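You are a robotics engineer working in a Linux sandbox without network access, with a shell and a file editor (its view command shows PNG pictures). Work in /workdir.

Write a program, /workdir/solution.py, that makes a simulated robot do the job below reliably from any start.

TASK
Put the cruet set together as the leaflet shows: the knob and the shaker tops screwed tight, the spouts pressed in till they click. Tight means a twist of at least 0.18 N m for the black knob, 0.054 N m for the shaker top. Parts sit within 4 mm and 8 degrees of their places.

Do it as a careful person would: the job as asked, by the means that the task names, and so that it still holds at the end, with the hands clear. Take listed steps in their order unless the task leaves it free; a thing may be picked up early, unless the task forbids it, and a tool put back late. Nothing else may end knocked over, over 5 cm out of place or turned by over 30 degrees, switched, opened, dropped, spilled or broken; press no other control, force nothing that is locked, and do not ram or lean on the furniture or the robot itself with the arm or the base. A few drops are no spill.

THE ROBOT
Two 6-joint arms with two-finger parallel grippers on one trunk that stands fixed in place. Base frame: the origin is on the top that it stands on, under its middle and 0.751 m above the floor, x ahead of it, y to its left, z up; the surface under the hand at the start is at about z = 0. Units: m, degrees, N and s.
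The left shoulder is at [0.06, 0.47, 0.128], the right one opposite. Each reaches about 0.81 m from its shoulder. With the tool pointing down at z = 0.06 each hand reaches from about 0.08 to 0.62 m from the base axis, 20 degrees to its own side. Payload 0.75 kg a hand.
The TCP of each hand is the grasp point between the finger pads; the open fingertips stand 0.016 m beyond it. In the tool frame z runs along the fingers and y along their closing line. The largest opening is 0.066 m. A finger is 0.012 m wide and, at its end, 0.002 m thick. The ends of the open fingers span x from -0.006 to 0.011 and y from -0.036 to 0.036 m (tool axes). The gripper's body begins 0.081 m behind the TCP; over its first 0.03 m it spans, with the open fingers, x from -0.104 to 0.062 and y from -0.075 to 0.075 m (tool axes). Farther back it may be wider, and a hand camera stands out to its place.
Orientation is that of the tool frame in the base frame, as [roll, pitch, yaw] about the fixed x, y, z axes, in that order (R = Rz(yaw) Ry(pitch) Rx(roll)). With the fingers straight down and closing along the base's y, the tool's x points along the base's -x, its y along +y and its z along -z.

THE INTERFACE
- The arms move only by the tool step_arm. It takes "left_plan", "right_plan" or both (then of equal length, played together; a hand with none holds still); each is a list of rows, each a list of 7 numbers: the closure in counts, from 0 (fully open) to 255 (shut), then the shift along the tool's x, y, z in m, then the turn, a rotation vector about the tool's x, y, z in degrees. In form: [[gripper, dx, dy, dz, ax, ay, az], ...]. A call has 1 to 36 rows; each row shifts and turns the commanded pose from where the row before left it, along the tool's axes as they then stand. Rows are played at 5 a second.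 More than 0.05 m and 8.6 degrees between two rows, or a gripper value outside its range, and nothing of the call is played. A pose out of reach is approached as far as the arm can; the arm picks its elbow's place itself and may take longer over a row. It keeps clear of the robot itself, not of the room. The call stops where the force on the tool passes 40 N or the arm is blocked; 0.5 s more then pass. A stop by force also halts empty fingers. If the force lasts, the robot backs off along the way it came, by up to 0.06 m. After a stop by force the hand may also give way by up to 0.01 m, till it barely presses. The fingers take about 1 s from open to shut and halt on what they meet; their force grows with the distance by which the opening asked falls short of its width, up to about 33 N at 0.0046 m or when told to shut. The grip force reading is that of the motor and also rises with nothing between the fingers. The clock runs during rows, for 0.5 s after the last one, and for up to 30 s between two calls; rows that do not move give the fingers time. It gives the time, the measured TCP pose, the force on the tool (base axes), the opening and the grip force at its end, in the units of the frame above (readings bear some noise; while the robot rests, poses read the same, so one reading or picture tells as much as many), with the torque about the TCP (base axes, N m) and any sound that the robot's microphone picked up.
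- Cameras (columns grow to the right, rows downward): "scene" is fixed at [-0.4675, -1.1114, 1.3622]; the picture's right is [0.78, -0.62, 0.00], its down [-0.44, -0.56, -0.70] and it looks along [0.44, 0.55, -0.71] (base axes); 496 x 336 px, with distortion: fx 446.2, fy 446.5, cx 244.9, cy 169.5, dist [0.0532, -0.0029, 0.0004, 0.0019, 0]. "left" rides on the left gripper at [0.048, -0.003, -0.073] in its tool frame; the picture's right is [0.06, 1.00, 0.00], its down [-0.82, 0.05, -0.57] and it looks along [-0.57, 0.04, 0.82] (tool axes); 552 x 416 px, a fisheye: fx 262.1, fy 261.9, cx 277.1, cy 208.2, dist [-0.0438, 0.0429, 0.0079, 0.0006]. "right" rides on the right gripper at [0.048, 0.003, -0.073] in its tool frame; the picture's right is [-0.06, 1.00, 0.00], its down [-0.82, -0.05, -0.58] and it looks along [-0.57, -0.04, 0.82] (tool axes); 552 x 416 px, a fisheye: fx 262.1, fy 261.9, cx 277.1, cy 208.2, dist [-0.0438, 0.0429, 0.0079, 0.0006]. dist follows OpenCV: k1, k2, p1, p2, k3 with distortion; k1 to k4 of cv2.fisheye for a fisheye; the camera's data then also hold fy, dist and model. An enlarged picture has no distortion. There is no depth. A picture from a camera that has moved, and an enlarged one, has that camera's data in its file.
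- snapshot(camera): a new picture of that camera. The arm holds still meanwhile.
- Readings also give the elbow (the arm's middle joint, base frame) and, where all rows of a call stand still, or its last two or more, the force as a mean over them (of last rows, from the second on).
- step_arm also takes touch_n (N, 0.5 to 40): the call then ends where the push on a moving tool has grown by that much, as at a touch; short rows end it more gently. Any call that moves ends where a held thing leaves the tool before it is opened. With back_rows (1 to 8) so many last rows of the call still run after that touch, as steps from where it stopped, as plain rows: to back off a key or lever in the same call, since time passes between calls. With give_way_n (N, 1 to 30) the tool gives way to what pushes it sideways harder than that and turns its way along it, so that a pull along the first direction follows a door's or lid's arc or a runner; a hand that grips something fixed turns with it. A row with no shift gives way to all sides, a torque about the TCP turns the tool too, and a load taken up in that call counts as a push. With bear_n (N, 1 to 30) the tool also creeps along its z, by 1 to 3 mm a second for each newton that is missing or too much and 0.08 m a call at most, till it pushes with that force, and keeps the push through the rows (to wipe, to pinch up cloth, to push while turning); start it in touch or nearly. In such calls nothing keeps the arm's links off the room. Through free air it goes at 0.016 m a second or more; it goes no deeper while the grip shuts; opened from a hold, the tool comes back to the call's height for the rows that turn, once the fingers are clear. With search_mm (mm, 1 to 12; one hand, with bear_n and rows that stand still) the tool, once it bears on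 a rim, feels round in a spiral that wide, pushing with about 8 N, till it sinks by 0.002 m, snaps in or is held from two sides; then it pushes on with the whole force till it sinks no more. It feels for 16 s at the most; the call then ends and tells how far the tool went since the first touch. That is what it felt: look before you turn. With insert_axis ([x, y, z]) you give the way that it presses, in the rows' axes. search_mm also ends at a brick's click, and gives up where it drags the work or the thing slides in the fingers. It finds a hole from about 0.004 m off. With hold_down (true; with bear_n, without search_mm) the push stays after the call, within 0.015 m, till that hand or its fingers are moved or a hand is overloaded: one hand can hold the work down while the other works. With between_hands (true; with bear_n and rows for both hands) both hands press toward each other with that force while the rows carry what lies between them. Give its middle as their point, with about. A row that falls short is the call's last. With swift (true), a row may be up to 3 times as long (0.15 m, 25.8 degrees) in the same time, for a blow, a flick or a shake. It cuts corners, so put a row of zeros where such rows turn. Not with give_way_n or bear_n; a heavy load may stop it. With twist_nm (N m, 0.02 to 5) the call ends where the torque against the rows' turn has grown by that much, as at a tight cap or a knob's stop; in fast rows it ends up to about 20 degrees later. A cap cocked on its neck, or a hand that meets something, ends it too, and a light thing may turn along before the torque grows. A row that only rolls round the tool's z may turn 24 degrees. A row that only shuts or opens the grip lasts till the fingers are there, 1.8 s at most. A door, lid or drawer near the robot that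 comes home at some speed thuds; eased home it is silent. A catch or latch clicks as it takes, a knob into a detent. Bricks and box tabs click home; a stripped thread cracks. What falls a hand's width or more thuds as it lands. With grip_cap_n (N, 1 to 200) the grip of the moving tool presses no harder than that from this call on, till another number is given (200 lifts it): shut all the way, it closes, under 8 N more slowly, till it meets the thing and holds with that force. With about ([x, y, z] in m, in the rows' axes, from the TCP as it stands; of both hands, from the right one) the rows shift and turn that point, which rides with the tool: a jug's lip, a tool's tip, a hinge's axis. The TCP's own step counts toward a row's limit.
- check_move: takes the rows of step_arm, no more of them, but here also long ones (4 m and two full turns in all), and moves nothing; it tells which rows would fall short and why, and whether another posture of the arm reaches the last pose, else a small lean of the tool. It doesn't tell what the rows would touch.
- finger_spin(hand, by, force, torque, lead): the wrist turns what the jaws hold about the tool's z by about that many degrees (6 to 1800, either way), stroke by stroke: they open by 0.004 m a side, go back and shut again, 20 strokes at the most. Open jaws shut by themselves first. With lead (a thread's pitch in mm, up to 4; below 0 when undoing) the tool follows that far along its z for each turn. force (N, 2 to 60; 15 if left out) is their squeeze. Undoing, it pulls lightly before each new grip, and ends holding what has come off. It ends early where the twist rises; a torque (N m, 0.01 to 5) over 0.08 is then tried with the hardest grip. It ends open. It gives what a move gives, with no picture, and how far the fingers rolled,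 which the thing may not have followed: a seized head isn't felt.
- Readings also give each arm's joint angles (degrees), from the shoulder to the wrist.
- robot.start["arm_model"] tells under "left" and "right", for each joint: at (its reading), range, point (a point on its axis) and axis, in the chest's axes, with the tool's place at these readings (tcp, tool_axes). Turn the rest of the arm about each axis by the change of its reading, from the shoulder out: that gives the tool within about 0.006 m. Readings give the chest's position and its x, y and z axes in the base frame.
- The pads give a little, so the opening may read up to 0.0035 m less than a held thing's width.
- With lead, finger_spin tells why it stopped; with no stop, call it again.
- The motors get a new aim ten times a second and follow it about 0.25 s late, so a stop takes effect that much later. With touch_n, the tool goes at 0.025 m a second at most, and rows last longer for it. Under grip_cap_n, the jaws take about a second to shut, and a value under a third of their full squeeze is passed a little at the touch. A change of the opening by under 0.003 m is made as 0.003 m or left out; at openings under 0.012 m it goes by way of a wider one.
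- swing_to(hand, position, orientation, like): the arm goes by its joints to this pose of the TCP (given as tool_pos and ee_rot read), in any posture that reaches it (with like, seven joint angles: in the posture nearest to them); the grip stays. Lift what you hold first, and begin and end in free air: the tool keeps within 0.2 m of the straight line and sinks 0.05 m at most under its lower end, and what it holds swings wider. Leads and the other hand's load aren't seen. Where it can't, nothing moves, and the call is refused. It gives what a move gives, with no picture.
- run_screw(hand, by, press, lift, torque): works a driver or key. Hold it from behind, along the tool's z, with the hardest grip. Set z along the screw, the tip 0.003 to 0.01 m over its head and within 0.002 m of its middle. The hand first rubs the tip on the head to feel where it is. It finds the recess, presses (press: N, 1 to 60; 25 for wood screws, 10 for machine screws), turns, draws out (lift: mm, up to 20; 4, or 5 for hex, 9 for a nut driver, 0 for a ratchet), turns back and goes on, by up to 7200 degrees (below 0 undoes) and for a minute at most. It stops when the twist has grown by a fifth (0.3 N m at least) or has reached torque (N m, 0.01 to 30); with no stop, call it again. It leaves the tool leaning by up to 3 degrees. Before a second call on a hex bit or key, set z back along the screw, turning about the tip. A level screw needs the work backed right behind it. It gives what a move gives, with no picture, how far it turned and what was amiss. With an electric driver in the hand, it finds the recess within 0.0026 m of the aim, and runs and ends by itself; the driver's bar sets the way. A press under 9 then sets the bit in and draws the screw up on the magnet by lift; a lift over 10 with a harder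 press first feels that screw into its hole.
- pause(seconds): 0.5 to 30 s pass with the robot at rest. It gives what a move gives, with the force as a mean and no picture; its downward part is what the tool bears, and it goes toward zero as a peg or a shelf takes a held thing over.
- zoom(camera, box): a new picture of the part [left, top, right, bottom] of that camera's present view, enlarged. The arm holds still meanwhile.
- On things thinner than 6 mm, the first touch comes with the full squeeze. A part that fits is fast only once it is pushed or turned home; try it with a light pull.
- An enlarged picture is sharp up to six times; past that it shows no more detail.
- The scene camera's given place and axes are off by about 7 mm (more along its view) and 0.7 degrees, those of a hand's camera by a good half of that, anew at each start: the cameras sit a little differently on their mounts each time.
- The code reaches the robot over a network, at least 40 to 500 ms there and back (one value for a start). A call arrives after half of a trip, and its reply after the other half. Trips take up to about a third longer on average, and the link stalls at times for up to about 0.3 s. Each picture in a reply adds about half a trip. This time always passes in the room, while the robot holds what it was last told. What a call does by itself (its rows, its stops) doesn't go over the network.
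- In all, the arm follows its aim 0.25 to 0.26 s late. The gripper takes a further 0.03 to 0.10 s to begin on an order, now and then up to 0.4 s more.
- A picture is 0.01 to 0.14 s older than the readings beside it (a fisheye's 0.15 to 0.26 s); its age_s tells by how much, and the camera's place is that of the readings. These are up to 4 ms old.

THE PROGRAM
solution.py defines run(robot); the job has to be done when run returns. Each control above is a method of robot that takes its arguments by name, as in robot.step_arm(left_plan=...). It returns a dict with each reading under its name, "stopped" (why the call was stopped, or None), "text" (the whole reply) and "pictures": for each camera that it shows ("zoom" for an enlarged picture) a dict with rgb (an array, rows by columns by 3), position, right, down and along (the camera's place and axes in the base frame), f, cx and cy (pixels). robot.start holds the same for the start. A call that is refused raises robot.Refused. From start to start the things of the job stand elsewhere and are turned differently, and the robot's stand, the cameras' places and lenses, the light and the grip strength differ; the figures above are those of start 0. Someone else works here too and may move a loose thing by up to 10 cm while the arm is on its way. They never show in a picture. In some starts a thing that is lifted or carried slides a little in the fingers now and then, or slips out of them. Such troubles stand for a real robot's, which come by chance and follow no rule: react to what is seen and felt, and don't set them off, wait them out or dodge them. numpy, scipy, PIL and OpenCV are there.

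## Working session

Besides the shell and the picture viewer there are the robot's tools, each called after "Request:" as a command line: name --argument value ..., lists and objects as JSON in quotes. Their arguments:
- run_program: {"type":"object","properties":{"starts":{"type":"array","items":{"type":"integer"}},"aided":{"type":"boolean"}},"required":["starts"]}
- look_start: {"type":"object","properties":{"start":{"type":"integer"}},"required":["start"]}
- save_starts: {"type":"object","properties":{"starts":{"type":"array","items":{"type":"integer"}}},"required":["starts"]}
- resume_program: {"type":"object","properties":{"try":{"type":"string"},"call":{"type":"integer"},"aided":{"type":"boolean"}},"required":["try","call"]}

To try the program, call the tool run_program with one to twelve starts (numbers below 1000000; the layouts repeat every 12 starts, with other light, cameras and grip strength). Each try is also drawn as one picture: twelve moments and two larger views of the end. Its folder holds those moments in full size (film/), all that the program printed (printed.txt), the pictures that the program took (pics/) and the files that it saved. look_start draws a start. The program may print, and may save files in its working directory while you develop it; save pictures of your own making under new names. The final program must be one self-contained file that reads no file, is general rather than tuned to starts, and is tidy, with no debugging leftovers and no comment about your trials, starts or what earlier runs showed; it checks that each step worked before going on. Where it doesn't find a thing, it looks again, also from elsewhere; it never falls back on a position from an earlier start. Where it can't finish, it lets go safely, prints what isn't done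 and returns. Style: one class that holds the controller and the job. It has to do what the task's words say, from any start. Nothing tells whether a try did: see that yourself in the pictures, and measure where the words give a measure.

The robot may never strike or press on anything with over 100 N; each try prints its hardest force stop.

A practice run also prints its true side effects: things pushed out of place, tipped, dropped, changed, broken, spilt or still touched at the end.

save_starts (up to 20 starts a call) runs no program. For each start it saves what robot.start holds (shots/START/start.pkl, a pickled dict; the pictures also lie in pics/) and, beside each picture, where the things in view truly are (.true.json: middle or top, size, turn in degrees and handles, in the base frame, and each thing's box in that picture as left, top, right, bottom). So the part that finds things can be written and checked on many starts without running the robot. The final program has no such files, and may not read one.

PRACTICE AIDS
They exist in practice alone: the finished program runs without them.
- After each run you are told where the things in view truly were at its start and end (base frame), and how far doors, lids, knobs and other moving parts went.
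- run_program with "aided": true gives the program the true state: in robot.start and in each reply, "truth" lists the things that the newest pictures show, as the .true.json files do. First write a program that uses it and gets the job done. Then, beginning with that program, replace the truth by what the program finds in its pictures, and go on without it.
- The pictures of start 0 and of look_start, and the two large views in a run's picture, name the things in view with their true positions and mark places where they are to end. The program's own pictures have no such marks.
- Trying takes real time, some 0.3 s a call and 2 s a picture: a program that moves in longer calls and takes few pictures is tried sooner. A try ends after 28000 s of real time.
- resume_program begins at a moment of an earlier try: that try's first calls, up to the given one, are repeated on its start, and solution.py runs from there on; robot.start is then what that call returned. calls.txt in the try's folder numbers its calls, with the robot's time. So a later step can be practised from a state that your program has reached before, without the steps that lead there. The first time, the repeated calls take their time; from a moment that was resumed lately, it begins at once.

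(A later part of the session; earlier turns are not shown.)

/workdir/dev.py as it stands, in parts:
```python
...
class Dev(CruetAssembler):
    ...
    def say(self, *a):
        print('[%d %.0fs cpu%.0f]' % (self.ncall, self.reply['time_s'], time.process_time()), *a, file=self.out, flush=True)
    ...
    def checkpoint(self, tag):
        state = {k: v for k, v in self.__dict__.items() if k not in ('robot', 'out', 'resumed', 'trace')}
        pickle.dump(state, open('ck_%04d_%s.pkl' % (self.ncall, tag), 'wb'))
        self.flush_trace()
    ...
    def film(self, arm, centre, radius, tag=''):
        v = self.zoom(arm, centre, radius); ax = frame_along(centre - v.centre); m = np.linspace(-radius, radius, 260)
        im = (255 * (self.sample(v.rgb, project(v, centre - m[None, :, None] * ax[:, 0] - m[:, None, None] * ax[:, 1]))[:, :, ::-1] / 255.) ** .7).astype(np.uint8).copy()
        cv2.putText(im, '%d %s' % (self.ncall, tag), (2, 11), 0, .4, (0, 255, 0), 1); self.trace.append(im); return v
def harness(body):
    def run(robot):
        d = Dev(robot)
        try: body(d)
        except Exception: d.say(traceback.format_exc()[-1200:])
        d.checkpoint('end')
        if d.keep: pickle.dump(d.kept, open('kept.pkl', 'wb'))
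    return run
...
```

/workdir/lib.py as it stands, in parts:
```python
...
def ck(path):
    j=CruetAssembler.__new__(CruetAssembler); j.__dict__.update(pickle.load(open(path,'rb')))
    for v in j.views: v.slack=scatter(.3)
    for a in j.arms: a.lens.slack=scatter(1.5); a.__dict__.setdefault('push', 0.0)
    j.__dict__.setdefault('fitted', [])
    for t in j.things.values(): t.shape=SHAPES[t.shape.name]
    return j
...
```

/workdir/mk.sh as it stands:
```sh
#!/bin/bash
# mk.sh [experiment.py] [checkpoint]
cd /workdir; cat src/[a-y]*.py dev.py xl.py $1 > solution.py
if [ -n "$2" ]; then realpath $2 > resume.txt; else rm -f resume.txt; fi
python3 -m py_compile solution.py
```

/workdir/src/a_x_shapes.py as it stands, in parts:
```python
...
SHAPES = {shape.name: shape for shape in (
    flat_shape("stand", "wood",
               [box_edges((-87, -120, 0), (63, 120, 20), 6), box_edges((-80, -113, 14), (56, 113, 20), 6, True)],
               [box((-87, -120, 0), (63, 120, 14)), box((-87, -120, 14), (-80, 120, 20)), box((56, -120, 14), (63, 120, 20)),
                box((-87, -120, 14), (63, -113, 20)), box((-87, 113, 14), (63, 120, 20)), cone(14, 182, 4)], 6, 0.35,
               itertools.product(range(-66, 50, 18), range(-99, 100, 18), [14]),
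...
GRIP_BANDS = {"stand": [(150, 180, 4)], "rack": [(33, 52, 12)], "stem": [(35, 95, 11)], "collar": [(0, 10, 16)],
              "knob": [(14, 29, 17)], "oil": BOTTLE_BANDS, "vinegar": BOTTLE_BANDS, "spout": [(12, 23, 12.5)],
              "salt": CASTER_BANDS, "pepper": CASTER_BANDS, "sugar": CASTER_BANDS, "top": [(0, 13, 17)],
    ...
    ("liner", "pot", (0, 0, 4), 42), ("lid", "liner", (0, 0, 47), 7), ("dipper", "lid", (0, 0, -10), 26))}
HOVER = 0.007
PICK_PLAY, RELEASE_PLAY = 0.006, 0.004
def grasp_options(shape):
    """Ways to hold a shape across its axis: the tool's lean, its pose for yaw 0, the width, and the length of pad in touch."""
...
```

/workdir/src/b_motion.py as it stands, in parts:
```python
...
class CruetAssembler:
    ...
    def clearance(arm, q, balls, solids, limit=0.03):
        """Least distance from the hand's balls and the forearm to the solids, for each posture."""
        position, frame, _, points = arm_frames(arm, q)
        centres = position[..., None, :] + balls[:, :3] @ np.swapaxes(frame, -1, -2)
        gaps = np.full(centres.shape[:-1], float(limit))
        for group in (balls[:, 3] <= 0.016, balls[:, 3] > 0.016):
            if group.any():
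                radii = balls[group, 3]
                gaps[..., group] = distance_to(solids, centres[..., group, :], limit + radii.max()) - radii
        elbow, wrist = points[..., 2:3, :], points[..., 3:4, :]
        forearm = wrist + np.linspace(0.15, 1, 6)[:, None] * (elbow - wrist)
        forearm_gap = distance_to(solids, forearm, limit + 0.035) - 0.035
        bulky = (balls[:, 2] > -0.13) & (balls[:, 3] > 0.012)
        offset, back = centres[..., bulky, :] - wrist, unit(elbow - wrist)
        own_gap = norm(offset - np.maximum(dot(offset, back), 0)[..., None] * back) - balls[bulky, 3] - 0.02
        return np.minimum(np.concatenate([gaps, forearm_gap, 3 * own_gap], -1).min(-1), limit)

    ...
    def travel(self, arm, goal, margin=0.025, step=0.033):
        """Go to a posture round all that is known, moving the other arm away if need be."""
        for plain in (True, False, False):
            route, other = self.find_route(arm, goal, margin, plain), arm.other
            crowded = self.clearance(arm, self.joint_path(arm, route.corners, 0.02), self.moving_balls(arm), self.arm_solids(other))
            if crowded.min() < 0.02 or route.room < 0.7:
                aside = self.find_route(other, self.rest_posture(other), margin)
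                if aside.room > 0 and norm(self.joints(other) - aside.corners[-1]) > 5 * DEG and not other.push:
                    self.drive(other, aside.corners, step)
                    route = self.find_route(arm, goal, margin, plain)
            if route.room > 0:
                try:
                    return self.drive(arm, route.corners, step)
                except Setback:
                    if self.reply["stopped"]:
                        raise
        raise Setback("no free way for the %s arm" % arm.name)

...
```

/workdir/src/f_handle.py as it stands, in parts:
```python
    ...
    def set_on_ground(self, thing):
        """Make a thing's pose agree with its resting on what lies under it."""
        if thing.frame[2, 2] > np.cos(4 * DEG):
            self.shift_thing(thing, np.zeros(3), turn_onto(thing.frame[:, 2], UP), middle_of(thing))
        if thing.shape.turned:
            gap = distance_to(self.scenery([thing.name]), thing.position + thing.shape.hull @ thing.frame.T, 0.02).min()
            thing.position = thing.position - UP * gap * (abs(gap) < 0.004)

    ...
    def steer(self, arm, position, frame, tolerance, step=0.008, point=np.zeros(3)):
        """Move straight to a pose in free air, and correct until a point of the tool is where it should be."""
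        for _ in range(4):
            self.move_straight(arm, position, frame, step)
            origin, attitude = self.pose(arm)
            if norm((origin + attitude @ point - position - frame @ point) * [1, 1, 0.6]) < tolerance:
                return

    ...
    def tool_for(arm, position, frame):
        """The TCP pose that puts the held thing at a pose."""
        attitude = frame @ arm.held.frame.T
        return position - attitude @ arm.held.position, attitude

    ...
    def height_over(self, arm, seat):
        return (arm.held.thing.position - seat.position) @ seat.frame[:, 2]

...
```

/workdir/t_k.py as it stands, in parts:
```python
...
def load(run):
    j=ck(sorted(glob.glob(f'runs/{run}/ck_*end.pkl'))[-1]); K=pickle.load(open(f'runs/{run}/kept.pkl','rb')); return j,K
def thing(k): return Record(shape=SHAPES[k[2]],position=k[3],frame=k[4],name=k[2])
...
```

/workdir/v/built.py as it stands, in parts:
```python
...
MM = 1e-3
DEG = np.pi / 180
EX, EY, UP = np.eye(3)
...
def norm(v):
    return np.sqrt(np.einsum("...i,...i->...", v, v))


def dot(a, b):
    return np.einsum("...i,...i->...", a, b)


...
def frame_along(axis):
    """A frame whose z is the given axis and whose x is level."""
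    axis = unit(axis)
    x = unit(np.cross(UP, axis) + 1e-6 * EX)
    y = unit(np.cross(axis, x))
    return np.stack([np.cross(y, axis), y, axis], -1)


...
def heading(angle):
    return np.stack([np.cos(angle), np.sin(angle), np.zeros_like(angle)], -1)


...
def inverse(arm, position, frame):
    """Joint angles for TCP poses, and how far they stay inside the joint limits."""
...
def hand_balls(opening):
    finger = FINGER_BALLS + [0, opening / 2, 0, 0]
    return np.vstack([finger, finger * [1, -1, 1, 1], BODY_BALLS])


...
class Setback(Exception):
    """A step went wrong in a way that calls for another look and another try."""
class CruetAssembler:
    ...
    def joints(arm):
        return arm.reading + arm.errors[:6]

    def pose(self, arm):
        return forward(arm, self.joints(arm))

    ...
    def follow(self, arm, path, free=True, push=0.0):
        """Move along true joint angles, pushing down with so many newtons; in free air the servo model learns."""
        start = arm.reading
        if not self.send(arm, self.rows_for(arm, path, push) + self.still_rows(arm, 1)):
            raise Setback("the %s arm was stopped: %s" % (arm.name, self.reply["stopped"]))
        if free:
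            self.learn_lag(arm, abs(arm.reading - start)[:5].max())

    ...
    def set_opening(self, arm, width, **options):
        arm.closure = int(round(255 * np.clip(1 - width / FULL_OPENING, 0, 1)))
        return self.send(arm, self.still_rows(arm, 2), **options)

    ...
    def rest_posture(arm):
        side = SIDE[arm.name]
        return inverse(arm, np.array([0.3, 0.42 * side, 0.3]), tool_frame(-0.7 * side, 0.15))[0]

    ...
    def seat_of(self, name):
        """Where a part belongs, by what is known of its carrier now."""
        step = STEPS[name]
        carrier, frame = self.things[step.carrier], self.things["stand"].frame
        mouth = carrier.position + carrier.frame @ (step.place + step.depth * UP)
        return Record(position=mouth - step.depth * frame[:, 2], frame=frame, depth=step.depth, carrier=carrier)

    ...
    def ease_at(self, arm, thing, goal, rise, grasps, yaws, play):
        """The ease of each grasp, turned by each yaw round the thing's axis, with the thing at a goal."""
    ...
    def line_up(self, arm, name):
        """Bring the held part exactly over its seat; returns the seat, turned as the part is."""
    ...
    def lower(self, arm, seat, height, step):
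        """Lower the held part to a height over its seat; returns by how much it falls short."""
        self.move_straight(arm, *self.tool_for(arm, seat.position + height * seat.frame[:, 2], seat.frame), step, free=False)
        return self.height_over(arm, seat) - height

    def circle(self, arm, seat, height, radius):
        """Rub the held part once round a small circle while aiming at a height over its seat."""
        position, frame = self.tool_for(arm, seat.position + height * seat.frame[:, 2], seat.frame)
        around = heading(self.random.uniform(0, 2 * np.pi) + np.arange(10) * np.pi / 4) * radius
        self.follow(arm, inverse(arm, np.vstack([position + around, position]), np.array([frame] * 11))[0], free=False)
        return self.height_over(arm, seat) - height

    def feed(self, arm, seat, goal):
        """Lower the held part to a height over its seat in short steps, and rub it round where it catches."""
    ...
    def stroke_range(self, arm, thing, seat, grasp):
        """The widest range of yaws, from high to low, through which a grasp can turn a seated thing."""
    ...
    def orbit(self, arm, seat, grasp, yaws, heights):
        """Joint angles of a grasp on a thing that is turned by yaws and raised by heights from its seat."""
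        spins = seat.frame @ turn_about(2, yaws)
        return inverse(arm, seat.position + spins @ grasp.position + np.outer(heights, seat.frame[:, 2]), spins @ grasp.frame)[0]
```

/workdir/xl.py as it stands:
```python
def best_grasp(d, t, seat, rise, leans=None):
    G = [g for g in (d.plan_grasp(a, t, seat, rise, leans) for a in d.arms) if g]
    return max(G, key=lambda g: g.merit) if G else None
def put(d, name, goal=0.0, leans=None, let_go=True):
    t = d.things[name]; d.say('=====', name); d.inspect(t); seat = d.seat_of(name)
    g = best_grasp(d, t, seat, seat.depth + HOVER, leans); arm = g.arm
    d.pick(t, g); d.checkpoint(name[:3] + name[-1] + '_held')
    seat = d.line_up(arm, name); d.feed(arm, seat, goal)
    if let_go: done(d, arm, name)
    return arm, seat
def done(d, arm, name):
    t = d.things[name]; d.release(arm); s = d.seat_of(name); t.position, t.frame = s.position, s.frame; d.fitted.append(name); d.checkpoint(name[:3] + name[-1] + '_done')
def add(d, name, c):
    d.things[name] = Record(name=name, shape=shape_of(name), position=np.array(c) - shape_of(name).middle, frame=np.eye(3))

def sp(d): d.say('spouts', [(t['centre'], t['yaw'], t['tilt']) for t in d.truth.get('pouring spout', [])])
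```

```bash
cd /workdir
cat >> src/f_handle.py <<'E'

    def press_in(self, arm, seat):
        """Take the spout, which sits loosely in its bottle, by its nozzle and push it down until it clicks."""
        spout, balls = arm.held.thing, hand_balls(0.007)
        arm.held = None
        self.set_opening(arm, arm.grasp.width + 2 * RELEASE_PLAY)
        position, frame = self.pose(arm)
        centres = position + balls[:, :3] @ frame.T - seat.position
        lowest = (centres[:, 2] - balls[:, 3])[norm(centres[:, :2]) < 0.014].min()
        self.steer(arm, position + (SPOUT_SHOULDER + 0.004 - lowest) * UP, frame, 1.2 * MM)
        self.set_opening(arm, 0)
        position = self.pose(arm)[0]
        for push in range(6, 37, 3):
            posture = inverse(arm, np.r_[position[:2], self.pose(arm)[0][2]], frame)[0]
            self.follow(arm, [posture] * 2, free=False, push=push)
            if self.reply.get("heard") or self.reply[arm.name + "_ft_force"][2] > 33:
                break
        clicked = bool(self.reply.get("heard"))
        self.follow(arm, [self.joints(arm)] * 8, free=False)
        if not clicked:
            raise Setback("the %s did not click" % spout.name)
E
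sed -i 's/^HOVER = 0.007/HOVER = 0.007\nSPOUT_SHOULDER = 0.023/' src/a_x_shapes.py
cat > x4.py <<'E'
def body(d):
    arm, seat = put(d, 'spout 2', .002, let_go=False); d.press_in(arm, seat); d.say(d.reply.get('heard'), d.reply[arm.name + '_ft_force']); done(d, arm, 'spout 2')
    for n in ('salt', 'pepper', 'sugar'): put(d, n)
run = harness(body)
E
ls runs/026_start0; ./mk.sh x4.py runs/026_start0/ck_0439_spo1_done.pkl
```

```text
calls.txt
ck_0439_end.pkl
ck_0439_spo1_done.pkl
film
film.png
kept.pkl
out.txt
pics
printed.txt
solution.py
trace0.jpg
```

Request:
resume_program --try "026_start0" --call 439

```text
start 0: the program ran to its end; ended at 797 s after 4 calls; force stops 0; side effects: none; picture: runs/027_start0/film.png
truly, at the start (base frame, m): cruet stand middle [0.282, 0.007, 0.091], turned -92.0 degrees; holed rack middle [0.376, 0.29, 0.036], turned -90.0 degrees; wooden stem middle [0.274, 0.39, 0.058], turned -90.0 degrees; white collar middle [0.269, 0.325, 0.015], turned -90.0 degrees; oil bottle middle [0.419, -0.165, 0.064], turned 56.0 degrees; vinegar bottle middle [0.437, -0.453, 0.022], turned -177.0 degrees; salt caster middle [0.339, -0.18, 0.044], turned -75.0 degrees; pepper caster middle [0.324, -0.256, 0.044], turned 153.0 degrees; sugar caster middle [0.12, -0.344, 0.018], turned -87.0 degrees; mustard pot middle [0.49, -0.246, 0.018], turned -88.0 degrees; blue liner middle [0.257, 0.211, 0.037], turned 113.0 degrees; mustard lid middle [0.205, 0.168, 0.018], turned -93.0 degrees; mustard dipper middle [0.219, -0.34, 0.05], turned -90.0 degrees; black knob middle [0.269, 0.26, 0.027], turned -90.0 degrees; pouring spout middle [0.285, -0.339, 0.022], turned -114.0 degrees; pouring spout middle [0.251, -0.241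, 0.022], turned 102.0 degrees
truly, at the end (base frame, m): cruet stand middle [0.26, 0.011, 0.091], turned -95.0 degrees; holed rack middle [0.26, 0.01, 0.04], turned -95.0 degrees; wooden stem middle [0.272, 0.009, 0.113], turned 153.0 degrees; white collar middle [0.272, 0.009, 0.166], turned -79.0 degrees; oil bottle middle [0.298, 0.078, 0.068], turned -5.0 degrees; vinegar bottle middle [0.289, -0.064, 0.068], turned -151.0 degrees; salt caster middle [0.339, -0.18, 0.044], turned -75.0 degrees; pepper caster middle [0.324, -0.256, 0.044], turned 153.0 degrees; sugar caster middle [0.12, -0.344, 0.018], turned -87.0 degrees; mustard pot middle [0.49, -0.246, 0.018], turned -88.0 degrees; blue liner middle [0.257, 0.211, 0.037], turned 114.0 degrees; mustard lid middle [0.205, 0.168, 0.018], turned -93.0 degrees; mustard dipper middle [0.219, -0.34, 0.05], turned -90.0 degrees; black knob middle [0.272, 0.009, 0.188], turned -134.0 degrees; pouring spout middle [0.298, 0.078, 0.134], turned -139.0 degrees; pouring spout middle [0.258, -0.24, 0.022], turned 15.0 degrees
```

```bash
cd /workdir && cat > lo.sh <<'E'
#!/bin/bash
# lo.sh [run] : the log of a run, without the routine lines
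r=${1:-$(ls -d runs/* | tail -1)}; cat $r/out.txt | sed "s/right joints allow a turn about the tool's z of: \[[^]]*\]//; s/left joints allow a turn about the tool's z of: \[[^]]*\]//" | grep -vE "${2:-  (register|steer|check_grip|pick) }" | cut -c1-200; ls $r | grep ck_ | tr '\n' ' '
E
chmod +x lo.sh; ./lo.sh
```

```text
[439 785s cpu0] ===== spout 2
[443 796s cpu2]    inspect spout merit 0.48 sup 0.75 tint 0.42 d [ 0.44 -0.47 -0.5 ] tilt 91.5
[443 796s cpu2] Traceback (most recent call last):
  File "solution.py", line 1986, in run
    try: body(d)
         ~~~~^^^
  File "solution.py", line 2016, in body
    arm, seat = put(d, 'spout 2', .002, let_go=False); d.press_in(arm, seat); d.say(d.reply.get('heard'), d.reply[arm.name + '_ft_force']); done(d, arm, 'spout 2')
                ~~~^^^^^^^^^^^^^^^^^^^^^^^^^^^^^^^^^^
  File "solution.py", line 2004, in put
    g = best_grasp(d, t, seat, seat.depth + HOVER, leans); arm = g.arm
                                                                 ^^^^^
AttributeError: 'NoneType' object has no attribute 'arm'

ck_0443_end.pkl 
```

```bash
cd /workdir && python3 - <<'E'
p='src/a_x_shapes.py'; s=open(p).read()
s=s.replace('"spout": [(12, 23, 12.5)]','"spout": [(25, 44, 3.9)]')
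s=s.replace("SPOUT_SHOULDER = 0.023\n","")
open(p,'w').write(s)
p='src/f_handle.py'; s=open(p).read()
s=s[:s.index('    def press_in')]+'''    def press_in(self, arm, seat):
        """Push the held spout down into its bottle until it clicks."""
        for push in range(6, 40, 3):
            place = seat.position + self.height_over(arm, seat) * UP
            self.follow(arm, [inverse(arm, *self.tool_for(arm, place, seat.frame))[0]] * 2, free=False, push=push)
            clicked = "snap" in str(self.reply.get("heard"))
            if clicked or self.reply[arm.name + "_ft_force"][2] > 33:
                break
        self.follow(arm, [self.joints(arm)] * 8, free=False)
        if not clicked:
            raise Setback("the %s did not click" % arm.held.thing.name)
'''
open(p,'w').write(s)
E
cat > t_r.py <<'E'
from lib import *
j=ck('runs/027_start0/ck_0443_end.pkl')
print([(g.lean,round(g.height/MM),round(g.touch/MM)) for g in grasp_options(SHAPES['spout']) if g.lean>=0][::3])
for n in ('spout 2','salt','sugar','pot'):
  t=j.things[n]; seat=j.seat_of(n); t.frame=frame_along(t.frame[:,2]); j.set_on_ground(t)
  for arm in j.arms:
    G=grasp_options(t.shape); yaws=np.arange(24)*15*DEG
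    here,_,F=j.ease_at(arm,t,t,.025,G,yaws,PICK_PLAY); there=j.ease_at(arm,t,seat,seat.depth+HOVER,G,yaws,RELEASE_PLAY)[0]
    here[abs(F[...,2,1])>.3]=-np.inf
    print(n,arm.name,'here',sorted({g.lean for g,h in zip(G,here) if np.isfinite(h).any()}),'there',sorted({g.lean for g,h in zip(G,there) if np.isfinite(h).any()}))
E
python3 t_r.py
```

```text
[(0, 46, 9), (0, 38, 11), (0, 35, 19), (15, 42, 7), (15, 38, 17), (15, 31, 18), (30, 42, 13), (30, 35, 15), (45, 46, 7), (45, 38, 13), (45, 35, 19), (60, 42, 9), (60, 38, 14), (60, 31, 14), (75, 42, 10), (75, 35, 13), (75, 31, 14), (90, 42, 10), (90, 35, 12), (105, 42, 9), (105, 38, 15), (120, 46, 9), (135, 46, 11)]
spout 2 left here [] there [-90, -75, -60, -45, -30, -15, 15, 30, 45, 60, 75, 90]
spout 2 right here [-105, -90, 90, 105] there [-90, -75, -60, -45, -30, -15, 0, 15, 30, 45, 60, 75, 90]
salt left here [-45, 45] there [-60, -45, -30, -15, 0, 15, 30, 45, 60, 75, 90]
salt right here [-60, -45, -30, -15, 0, 15, 30, 45, 60, 75] there [-60, -45, -30, -15, 15, 30, 45, 60, 75]
sugar left here [] there [-60, -45, -30, -15, 15, 30, 45, 60, 75]
sugar right here [-135, -120, -105, -90, -75, 75, 90, 105, 120] there [-60, -45, -30, -15, 15, 30, 45, 60, 75]
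pot left here [] there [-60, -45, -30, -15, 0, 15, 30, 45, 60, 75]
pot right here [-120, -105, -90, -75, 90, 105, 120, 135] there [-60, -45, -30, -15, 0, 15, 30, 45, 60, 75, 90]
```

```bash
cd /workdir && ./mk.sh x4.py runs/026_start0/ck_0439_spo1_done.pkl
```

```text
(no output)
```

Request:
resume_program --try "026_start0" --call 439

```text
start 0: the program ran to its end; ended at 874 s after 47 calls; force stops 0; side effects: cruet salt is still touched; picture: runs/028_start0/film.png
truly, at the start (base frame, m): cruet stand middle [0.282, 0.007, 0.091], turned -92.0 degrees; holed rack middle [0.376, 0.29, 0.036], turned -90.0 degrees; wooden stem middle [0.274, 0.39, 0.058], turned -90.0 degrees; white collar middle [0.269, 0.325, 0.015], turned -90.0 degrees; oil bottle middle [0.419, -0.165, 0.064], turned 56.0 degrees; vinegar bottle middle [0.437, -0.453, 0.022], turned -177.0 degrees; salt caster middle [0.339, -0.18, 0.044], turned -75.0 degrees; pepper caster middle [0.324, -0.256, 0.044], turned 153.0 degrees; sugar caster middle [0.12, -0.344, 0.018], turned -87.0 degrees; mustard pot middle [0.49, -0.246, 0.018], turned -88.0 degrees; blue liner middle [0.257, 0.211, 0.037], turned 113.0 degrees; mustard lid middle [0.205, 0.168, 0.018], turned -93.0 degrees; mustard dipper middle [0.219, -0.34, 0.05], turned -90.0 degrees; black knob middle [0.269, 0.26, 0.027], turned -90.0 degrees; pouring spout middle [0.285, -0.339, 0.022], turned -114.0 degrees; pouring spout middle [0.251, -0.241, 0.022], turned 102.0 degrees
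truly, at the end (base frame, m): cruet stand middle [0.26, 0.011, 0.091], turned -95.0 degrees; holed rack middle [0.26, 0.01, 0.04], turned -95.0 degrees; wooden stem middle [0.272, 0.009, 0.113], turned 153.0 degrees; white collar middle [0.272, 0.009, 0.166], turned -79.0 degrees; oil bottle middle [0.298, 0.078, 0.068], turned -5.0 degrees; vinegar bottle middle [0.289, -0.064, 0.068], turned -151.0 degrees; salt caster middle [0.24, -0.415, 0.512], turned -69.0 degrees; pepper caster middle [0.324, -0.256, 0.044], turned 153.0 degrees; sugar caster middle [0.12, -0.344, 0.018], turned -87.0 degrees; mustard pot middle [0.49, -0.246, 0.018], turned -88.0 degrees; blue liner middle [0.257, 0.211, 0.037], turned 114.0 degrees; mustard lid middle [0.205, 0.168, 0.018], turned -93.0 degrees; black knob middle [0.272, 0.009, 0.188], turned -134.0 degrees; pouring spout middle [0.298, 0.078, 0.134], turned -139.0 degrees; pouring spout middle [0.289, -0.064, 0.134], turned -39.0 degrees; shaker top middle [0.209, 0.39, 0.019], turned -90.0 degrees
```

```bash
cd /workdir && ./lo.sh
```

```text
[439 785s cpu0] ===== spout 2
[443 796s cpu2]    inspect spout merit 0.47 sup 0.72 tint 0.43 d [ 0.3  -0.43 -0.62] tilt 91.9
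[443 796s cpu2] pick spout 2 right lean 90 h 35 touch 12 merit 0.89 z [-0.25 -0.09 -0.97]
[451 808s cpu2]   width 6.9 force 22.7
[455 816s cpu2]    sight_in spout sup 0.79 n 99 d [-2.48 -1.69  1.41] rot [-0.41 -0.03  0.  ] sh [0.] sd [0.91 1.34 0.37]
[457 820s cpu3]    sight_in spout sup 0.80 n 164 d [-3.91  0.76  1.45] rot [-0.83 -0.07  0.  ] sh [2.4 0.2] sd [0.31 0.3  0.25]
[459 823s cpu3]   lower to 6.5 short 1.1 off [0.42 0.05] F [-1.8, -1.2, 0.6]
[460 824s cpu3]   lower to -0.5 short 2.2 off [0.61 0.23] F [-2.0, -2.2, 2.6]
[466 832s cpu3] SOUND ['heard: snap'] ['stopped', 'text', 'time_s', 'chest position', 'chest axes', 'heard', 'pictures']
[467 834s cpu3] None [-1.3, -2.4, 0.0]
[469 837s cpu3] ===== salt
[473 845s cpu4]    inspect salt merit 0.57 sup 0.79 tint 0.53 d [-0.55 -0.8  -0.  ] tilt 0.1
[473 845s cpu4] pick salt right lean -30 h 46 touch 16 merit 2.82 z [ 0.42 -0.26 -0.87]
[481 857s cpu5]   width 34.7 force 19.1
[485 866s cpu5]    sight_in salt sup 0.75 n 62 d [-1.19  0.67  0.67] rot [ 0.04  0.09 -0.  ] sh [0.1] sd [0.54 0.56 1.16]
[486 874s cpu7] STOP step_arm None | right hand out of reach, approached as far as the arm can: row 28 (row 28: the arm can't take that pose from this posture; short by 0.029 m and 4.0 degrees)  [-35.
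[486 874s cpu7]      ~~~~^^^
  File "solution.py", line 2007, in body
    for n in ('salt', 'pepper', 'sugar'): put(d, n)
                                          ~~~^^^^^^
  File "solution.py", line 1996, in put
    seat = d.line_up(arm, name); d.feed(arm, seat, goal)
  File "solution.py", line 1809, in line_up
    self.sight_in(arm, seat)
    ~~~~~~~~~~~~~^^^^^^^^^^^
  File "solution.py", line 1787, in sight_in
    if camera is not arm and not self.go_and_see(camera, points, worth, solids, 0.2):
                                 ~~~~~~~~~~~~~~~^^^^^^^^^^^^^^^^^^^^^^^^^^^^^^^^^^^^
  File "solution.py", line 969, in go_and_see
    self.travel(arm, goal, 0.02)
    ~~~~~~~~~~~^^^^^^^^^^^^^^^^^
  File "solution.py", line 903, in travel
    self.drive(other, aside.corners, step)
    ~~~~~~~~~~^^^^^^^^^^^^^^^^^^^^^^^^^^^^
  File "solution.py", line 888, in drive
    self.follow(arm, self.paced(arm, path, ndimage.uniform_filter1d(steps, 5)[1:]))
    ~~~~~~~~~~~^^^^^^^^^^^^^^^^^^^^^^^^^^^^^^^^^^^^^^^^^^^^^^^^^^^^^^^^^^^^^^^^^^^^
  File "solution.py", line 759, in follow
    raise Setback("the %s arm was stopped: %s" % (arm.name, self.reply["stopped"]))
<run_path>.Setback: the right arm was stopped: None

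ck_0451_spo2_held.pkl ck_0469_spo2_done.pkl ck_0481_salt_held.pkl ck_0486_end.pkl 
```

```bash
cd /workdir && grep STOP runs/028_start0/out.txt | cut -c150-; python3 - <<'E'
from lib import *
j=ck('runs/028_start0/ck_0486_end.pkl'); R=j.arms[1]; print(R.errors[:6]/DEG, R.reading/DEG, j.rest_posture(R)/DEG)
st=pickle.load(open('shots/0/start.pkl','rb')); print([(k['range']) for k in st['arm_model']['right']['joints']] if 'joints' in st['arm_model']['right'] else st['arm_model']['right'])
E
```

```text
s posture; short by 0.029 m and 4.0 degrees) right joints allow a turn about the tool's z of: [250.0, -100.0] [-35.09  54.07  45.09 -73.69 101.21 -83.21] [ 69.69 -45.1   80.89 -44.79  95.82 -79.58]
[-0.22 -0.8  -0.05  0.46  1.06  0.74] [ 69.69 -45.1   80.89 -44.79  95.82 -79.58] [  8.31 -25.48 100.51   4.53  96.84 -30.97]
{'at': [36.71, -7.82, 0.0, 80.31, -0.06, 108.35, 36.56], 'range': [[-175.0, 175.0], [-104.0, 70.0], [0.0, 0.0], [2.0, 178.0], [-175.0, 175.0], [-105.0, 126.0], [-175.0, 175.0]], 'point': [[0.06, -0.47, -0.048], [0.06, -0.47, 0.0], [0.06, -0.47, 0.0], [0.0746, -0.4591, 0.3053], [0.2275, -0.3451, 0.3655], [0.3039, -0.2881, 0.3956], [0.3028, -0.2891, 0.2909]], 'axis': [[0.0, 0.0, 1.0], [-0.5977, 0.8017, 0.0], [0.0, 0.0, 0.0], [-0.5977, 0.8017, 0.0], [0.7646, 0.57, 0.3008], [-0.5975, 0.8019, -0.001], [-0.0111, -0.0096, -0.9999]], 'slides': [False, False, False, False, False, False, False], 'tcp': [0.3018, -0.29, 0.1959], 'tool_axes': [[-0.9999, -0.0013, 0.0103], [-0.0014, 1.0, -0.0096], [-0.0103, -0.0096, -0.9999]]}
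```

```bash
cd /workdir && python3 - <<'E'
p='src/b_motion.py'; s=open(p).read()
s=s.replace('''        return np.minimum(np.concatenate([gaps, forearm_gap, 3 * own_gap], -1).min(-1), limit)''','''        overhead_gap = dot(wrist - arm.shoulder, heading(q[..., :1])) - 0.05
        return np.minimum(np.concatenate([gaps, forearm_gap, 3 * own_gap, overhead_gap], -1).min(-1), limit)''')
s=s.replace('''        """Least distance from the hand's balls and the forearm to the solids, for each posture."""''','''        """Least distance from the hand's balls and the forearm to the solids, or from the wrist to the waist's axis."""''')
s=s.replace('''            if crowded.min() < 0.02 or route.room < 0.7:
''','''            if (crowded.min() < 0.02 or route.room < 0.7) and not other.held:
''').replace(''' > 5 * DEG and not other.push:''',''' > 5 * DEG:''')
open(p,'w').write(s)
E
cat > x4.py <<'E'
def body(d):
    L, R = d.arms
    seat = d.line_up(R, 'salt'); d.feed(R, seat, 0); done(d, R, 'salt')
    for n in ('pepper', 'sugar'): put(d, n)
    arm, seat = put(d, 'top 1', .009, leans=(0,), let_go=False); d.seat = seat; d.checkpoint('top_on')
run = harness(body)
E
./mk.sh x4.py runs/028_start0/ck_0481_salt_held.pkl
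```

```text
(no output)
```

Request:
resume_program --try "028_start0" --call 481

```text
start 0: the program ran to its end; ended at 978 s after 55 calls; force stops 0; side effects: none; picture: runs/029_start0/film.png
truly, at the start (base frame, m): cruet stand middle [0.282, 0.007, 0.091], turned -92.0 degrees; holed rack middle [0.376, 0.29, 0.036], turned -90.0 degrees; wooden stem middle [0.274, 0.39, 0.058], turned -90.0 degrees; white collar middle [0.269, 0.325, 0.015], turned -90.0 degrees; oil bottle middle [0.419, -0.165, 0.064], turned 56.0 degrees; vinegar bottle middle [0.437, -0.453, 0.022], turned -177.0 degrees; salt caster middle [0.339, -0.18, 0.044], turned -75.0 degrees; pepper caster middle [0.324, -0.256, 0.044], turned 153.0 degrees; sugar caster middle [0.12, -0.344, 0.018], turned -87.0 degrees; mustard pot middle [0.49, -0.246, 0.018], turned -88.0 degrees; blue liner middle [0.257, 0.211, 0.037], turned 113.0 degrees; mustard lid middle [0.205, 0.168, 0.018], turned -93.0 degrees; mustard dipper middle [0.219, -0.34, 0.05], turned -90.0 degrees; black knob middle [0.269, 0.26, 0.027], turned -90.0 degrees; pouring spout middle [0.285, -0.339, 0.022], turned -114.0 degrees; pouring spout middle [0.251, -0.241, 0.022], turned 102.0 degrees
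truly, at the end (base frame, m): cruet stand middle [0.26, 0.011, 0.091], turned -95.0 degrees; holed rack middle [0.26, 0.01, 0.04], turned -95.0 degrees; wooden stem middle [0.272, 0.009, 0.113], turned 153.0 degrees; white collar middle [0.272, 0.009, 0.166], turned -79.0 degrees; oil bottle middle [0.298, 0.078, 0.068], turned -5.0 degrees; vinegar bottle middle [0.289, -0.064, 0.068], turned -151.0 degrees; salt caster middle [0.23, 0.092, 0.048], turned -14.0 degrees; pepper caster middle [0.224, 0.04, 0.048], turned 47.0 degrees; sugar caster middle [0.12, -0.344, 0.018], turned -87.0 degrees; mustard pot middle [0.49, -0.246, 0.018], turned -88.0 degrees; blue liner middle [0.257, 0.211, 0.037], turned 114.0 degrees; mustard lid middle [0.205, 0.168, 0.018], turned -93.0 degrees; mustard dipper middle [0.219, -0.34, 0.05], turned -90.0 degrees; black knob middle [0.272, 0.009, 0.188], turned -134.0 degrees; pouring spout middle [0.298, 0.078, 0.134], turned -139.0 degrees; pouring spout middle [0.289, -0.064, 0.134], turned -39.0 degrees
```

```bash
cd /workdir && ./lo.sh
```

```text
[485 866s cpu1]    sight_in salt sup 0.74 n 62 d [-0.89  0.73  0.78] rot [ 0.04  0.11 -0.  ] sh [0.1] sd [0.54 0.54 1.12]
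[489 876s cpu2]    sight_in salt sup 0.75 n 158 d [-0.82  0.43  2.65] rot [-0.16  0.24 -0.  ] sh [1.1 0.1 1.1] sd [0.45 0.19 0.22]
[493 886s cpu3]    sight_in salt sup 0.80 n 273 d [-0.67  0.53  1.73] rot [-0.17  0.31 -0.  ] sh [0.6 0.2 0.1 0.2 0.3] sd [0.16 0.17 0.17]
[495 889s cpu3]   lower to 26.2 short -1.2 off [0.33 0.13] F [0.5, 0.7, -0.3]
[496 890s cpu3]   lower to 16.0 short 0.0 off [ 0.21 -0.22] F [0.2, 0.3, -0.1]
[497 892s cpu3]   lower to 7.0 short 1.2 off [0.26 0.77] F [0.0, 0.1, 1.0]
[498 893s cpu3]   lower to -2.5 short 2.4 off [0.51 0.97] F [-0.4, -1.6, 3.6]
[500 896s cpu3] ===== pepper
[504 908s cpu4]    inspect pepper merit 0.42 sup 0.74 tint 0.33 d [-1.21  0.72  0.77] tilt 0.1
[504 908s cpu5] pick pepper right lean -30 h 46 touch 16 merit 2.83 z [-0.26  0.43 -0.87]
[512 922s cpu5]   width 35.0 force 18.1
[517 938s cpu6]    sight_in pepper sup 0.72 n 64 d [-1.53 -0.14  0.55] rot [-0.3  -0.03 -0.  ] sh [0.1] sd [0.53 0.79 1.26]
[521 948s cpu7]    sight_in pepper sup 0.69 n 138 d [-1.09  0.18  1.93] rot [-0.41 -0.4  -0.  ] sh [1.1 0.2 0.3] sd [0.34 0.34 0.35]
[525 958s cpu8]    sight_in pepper sup 0.70 n 246 d [-1.41  0.48  2.25] rot [ 0.17  0.34 -0.  ] sh [1.2 0.3 0.4 0.1 0.6] sd [0.18 0.22 0.21]
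[527 961s cpu8]   lower to 27.3 short 0.2 off [-1.12  0.23] F [-0.5, 0.4, 0.7]
[528 963s cpu8]   lower to 18.5 short 0.6 off [-0.37  0.01] F [0.3, 0.4, -0.1]
[529 964s cpu8]   lower to 10.1 short 0.6 off [-0.12  0.37] F [0.0, 0.0, 0.3]
[530 966s cpu8]   lower to -2.5 short 3.1 off [0.54 0.77] F [-0.7, -1.0, 6.2]
[532 970s cpu8] ===== sugar
[536 978s cpu9]    inspect sugar merit 0.58 sup 0.77 tint 0.57 d [-1.32 -0.13 -0.49] tilt 90.1
[536 978s cpu9] Traceback (most recent call last):
  File "solution.py", line 1977, in run
    try: body(d)
         ~~~~^^^
  File "solution.py", line 2009, in body
    for n in ('pepper', 'sugar'): put(d, n)
                                  ~~~^^^^^^
  File "solution.py", line 1995, in put
    g = best_grasp(d, t, seat, seat.depth + HOVER, leans); arm = g.arm
                                                                 ^^^^^
AttributeError: 'NoneType' object has no attribute 'arm'

ck_0500_salt_done.pkl ck_0512_pepr_held.pkl ck_0532_pepr_done.pkl ck_0536_end.pkl 
```

```bash
cd /workdir && cat > t_r.py <<'E'
from lib import *
j=ck('runs/029_start0/ck_0536_end.pkl')
s=j.seat_of('sugar'); j.things['sugar'].position,j.things['sugar'].frame=s.position,s.frame
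print([(g.lean,round(g.height/MM),round(g.touch/MM),round(g.position[2]/MM)) for g in grasp_options(SHAPES['top']) if g.lean>=0])
for n in ('top 1','top 2','top 3'):
  t=j.things[n]; seat=j.seat_of(n); print(n,t.position/MM,t.frame[:,2])
  for arm in j.arms:
    o=[]
    for lean in (-45,-30,-15,0,15,30,45,60):
        best=0
        for g in grasp_options(t.shape):
            if g.lean==lean and g.touch>=.008:
                g.retreat=.002; hi,lo=j.stroke_range(arm,t,seat,g); best=max(best,hi-lo)
        o.append('%d:%.0f'%(lean,best/DEG))
    print('  ',arm.name,o)
  t.position,t.frame=seat.position,seat.frame
E
python3 t_r.py
```

```text
[(0, 15, 9, 20), (0, 12, 6, 23), (0, 12, 12, 17), (0, 10, 8, 21), (0, 10, 13, 15), (0, 7, 11, 18), (0, 7, 13, 12), (0, 5, 13, 16), (0, 5, 13, 10), (0, 2, 13, 13), (0, 2, 11, 7), (15, 15, 9, 21), (15, 12, 6, 24), (15, 12, 12, 18), (15, 10, 8, 21), (15, 10, 13, 15), (15, 7, 11, 19), (15, 7, 13, 13), (15, 5, 13, 16), (15, 5, 13, 10), (15, 2, 13, 13), (15, 2, 11, 8), (30, 15, 10, 21), (30, 12, 6, 23), (30, 12, 12, 18), (30, 10, 9, 21), (30, 10, 13, 16), (30, 7, 12, 18), (30, 7, 13, 13), (30, 5, 13, 16), (30, 5, 13, 10), (30, 2, 13, 13), (30, 2, 12, 8), (45, 15, 7, 21), (45, 12, 8, 22), (45, 12, 10, 18), (45, 10, 10, 20), (45, 10, 13, 15), (45, 7, 13, 17), (45, 7, 13, 13), (45, 5, 13, 14), (45, 5, 13, 10), (45, 2, 13, 12), (45, 2, 13, 8), (60, 15, 6, 20), (60, 12, 7, 20), (60, 12, 9, 17), (60, 10, 10, 18), (60, 10, 12, 15), (60, 7, 13, 15), (60, 7, 13, 12), (60, 5, 12, 13), (60, 5, 13, 10), (60, 2, 10, 10), (60, 2, 12, 7), (75, 15, 6, 19), (75, 12, 7, 18), (75, 12, 9, 17), (75, 10, 10, 16), (75, 10, 11, 14), (75, 7, 12, 13), (75, 7, 13, 11), (75, 5, 11, 10), (75, 5, 13, 9), (75, 2, 8, 8), (75, 2, 10, 6), (90, 15, 6, 18), (90, 12, 7, 15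), (90, 12, 9, 15), (90, 10, 10, 13), (90, 10, 11, 13), (90, 7, 13, 10), (90, 7, 13, 10), (90, 5, 10, 8), (90, 5, 12, 8), (90, 2, 8, 5), (90, 2, 9, 5), (105, 15, 7, 17), (105, 12, 8, 12), (105, 12, 10, 14), (105, 10, 11, 10), (105, 10, 12, 11), (105, 7, 13, 7), (105, 7, 13, 9), (105, 5, 10, 5), (105, 5, 12, 6), (105, 2, 8, 2), (105, 2, 9, 4), (120, 15, 7, 12), (120, 15, 9, 15), (120, 12, 10, 9), (120, 12, 12, 12), (120, 10, 12, 7), (120, 10, 13, 10), (120, 7, 13, 4), (120, 7, 13, 7), (120, 5, 10, 2), (120, 5, 12, 5), (120, 2, 8, -1), (120, 2, 9, 2), (135, 15, 11, 9), (135, 15, 11, 14), (135, 12, 13, 7), (135, 12, 13, 11), (135, 10, 13, 4), (135, 10, 13, 8), (135, 7, 13, 2), (135, 7, 13, 6), (135, 5, 11, -1), (135, 5, 13, 3), (135, 2, 9, -4), (135, 2, 10, 1)]
top 1 [206.2  389.94   7.5 ] [0.   0.03 1.  ]
   left ['-45:100', '-30:95', '-15:80', '0:55', '15:145', '30:155', '45:100', '60:65']
   right ['-45:60', '-30:45', '-15:30', '0:0', '15:30', '30:40', '45:55', '60:25']
top 2 [206.56 254.84   7.86] [0.01 0.05 1.  ]
   left ['-45:60', '-30:115', '-15:90', '0:5', '15:30', '30:140', '45:85', '60:20']
   right ['-45:60', '-30:85', '-15:95', '0:5', '15:30', '30:95', '45:85', '60:20']
top 3 [135.84 272.45   0.  ] [ 0.11 -0.05  0.99]
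   left ['-45:35', '-30:120', '-15:120', '0:5', '15:30', '30:125', '45:70', '60:40']
   right ['-45:45', '-30:130', '-15:105', '0:5', '15:30', '30:140', '45:85', '60:65']
```

```bash
cd /workdir && cat > x4.py <<'E'
def body(d):
    arm, seat = put(d, 'top 1', .011, leans=(30,), let_go=False); d.seat = seat; d.checkpoint('top_on'); t = arm.held.thing
    c = seat.position + .005 * UP
    def T(): return [(u['foot_top_z'], u['yaw'], u['tilt']) for n in ('shaker top', 'salt caster') for u in d.truth.get(n, []) if abs(u['centre'][1] - .092) < .02][-2:]
    d.lower(arm, seat, .004, .002); d.circle(arm, seat, .004, .001); d.film(arm.other, c, .04, 'on'); d.say(T())
    g = Record(position=-arm.held.position @ arm.held.frame, frame=arm.held.frame.T, width=arm.grasp.width, retreat=.002)
    hi, lo = d.stroke_range(arm, t, seat, g); yaw = hi - (hi % (2 * np.pi)); yaw += 2 * np.pi * (yaw < lo - .3); d.say(hi / DEG, lo / DEG, yaw / DEG)
    total = 0; tq = arm.name + '_ft_torque'
    for k in range(12):
        h = d.height_over(arm, seat)
        while yaw > lo + 10 * DEG:
            by = min(yaw - lo, 48 * DEG); n = int(by / (6 * DEG)) + 1; y = yaw - by * np.arange(1, n + 1) / n
            d.follow(arm, d.orbit(arm, seat, g, y, h + 0 * y), free=False, push=3); yaw -= by; total += by
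            d.say('turned %.0f read %.1f lag %.2f' % (total / DEG, d.height_over(arm, seat) / MM, (arm.command - arm.reading)[5] / DEG), 'T', d.reply[tq], 'F', d.reply[arm.name + '_ft_force'], (t.position - seat.position)[:2] / MM, T())
        d.follow(arm, [d.joints(arm)], free=False); h = d.height_over(arm, seat); d.film(arm.other, c, .04, 'turned %.0f' % (total / DEG))
        d.set_opening(arm, g.width + .008); y = np.linspace(yaw, hi, int((hi - yaw) / DEG / 7) + 2)[1:]; yaw = hi
        d.follow(arm, d.orbit(arm, seat, g, y, h + 0 * y)); d.set_opening(arm, 0); d.g = g; d.checkpoint('regrip%d' % k)
run = harness(body)
E
./mk.sh x4.py runs/029_start0/ck_0536_end.pkl
```

```text
(no output)
```

Request:
resume_program --try "029_start0" --call 536 --aided true

```text
start 0: the program ran to its end; ended at 1237 s after 128 calls; force stops 0; side effects: cruet top0 is still touched; picture: runs/030_start0/film.png
truly, at the start (base frame, m): cruet stand middle [0.282, 0.007, 0.091], turned -92.0 degrees; holed rack middle [0.376, 0.29, 0.036], turned -90.0 degrees; wooden stem middle [0.274, 0.39, 0.058], turned -90.0 degrees; white collar middle [0.269, 0.325, 0.015], turned -90.0 degrees; oil bottle middle [0.419, -0.165, 0.064], turned 56.0 degrees; vinegar bottle middle [0.437, -0.453, 0.022], turned -177.0 degrees; salt caster middle [0.339, -0.18, 0.044], turned -75.0 degrees; pepper caster middle [0.324, -0.256, 0.044], turned 153.0 degrees; sugar caster middle [0.12, -0.344, 0.018], turned -87.0 degrees; mustard pot middle [0.49, -0.246, 0.018], turned -88.0 degrees; blue liner middle [0.257, 0.211, 0.037], turned 113.0 degrees; mustard lid middle [0.205, 0.168, 0.018], turned -93.0 degrees; mustard dipper middle [0.219, -0.34, 0.05],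 turned -90.0 degrees; black knob middle [0.269, 0.26, 0.027], turned -90.0 degrees; pouring spout middle [0.285, -0.339, 0.022], turned -114.0 degrees; pouring spout middle [0.251, -0.241, 0.022], turned 102.0 degrees
truly, at the end (base frame, m): cruet stand middle [0.26, 0.011, 0.091], turned -95.0 degrees; holed rack middle [0.26, 0.011, 0.04], turned -95.0 degrees; wooden stem middle [0.271, 0.01, 0.113], turned 153.0 degrees; white collar middle [0.272, 0.01, 0.166], turned -80.0 degrees; oil bottle middle [0.298, 0.079, 0.068], turned -5.0 degrees; vinegar bottle middle [0.288, -0.063, 0.068], turned -151.0 degrees; salt caster middle [0.228, 0.092, 0.048], turned 79.0 degrees; pepper caster middle [0.224, 0.041, 0.048], turned 47.0 degrees; sugar caster middle [0.12, -0.344, 0.018], turned -87.0 degrees; mustard pot middle [0.49, -0.246, 0.018], turned -88.0 degrees; blue liner middle [0.257, 0.211, 0.037], turned 114.0 degrees; mustard lid middle [0.205, 0.168, 0.018], turned -93.0 degrees; black knob middle [0.272, 0.01, 0.188], turned -134.0 degrees; pouring spout middle [0.298, 0.079, 0.134], turned -139.0 degrees; pouring spout middle [0.288, -0.063, 0.134], turned -39.0 degrees; shaker top middle [0.229, 0.091, 0.081], turned 28.0 degrees
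```

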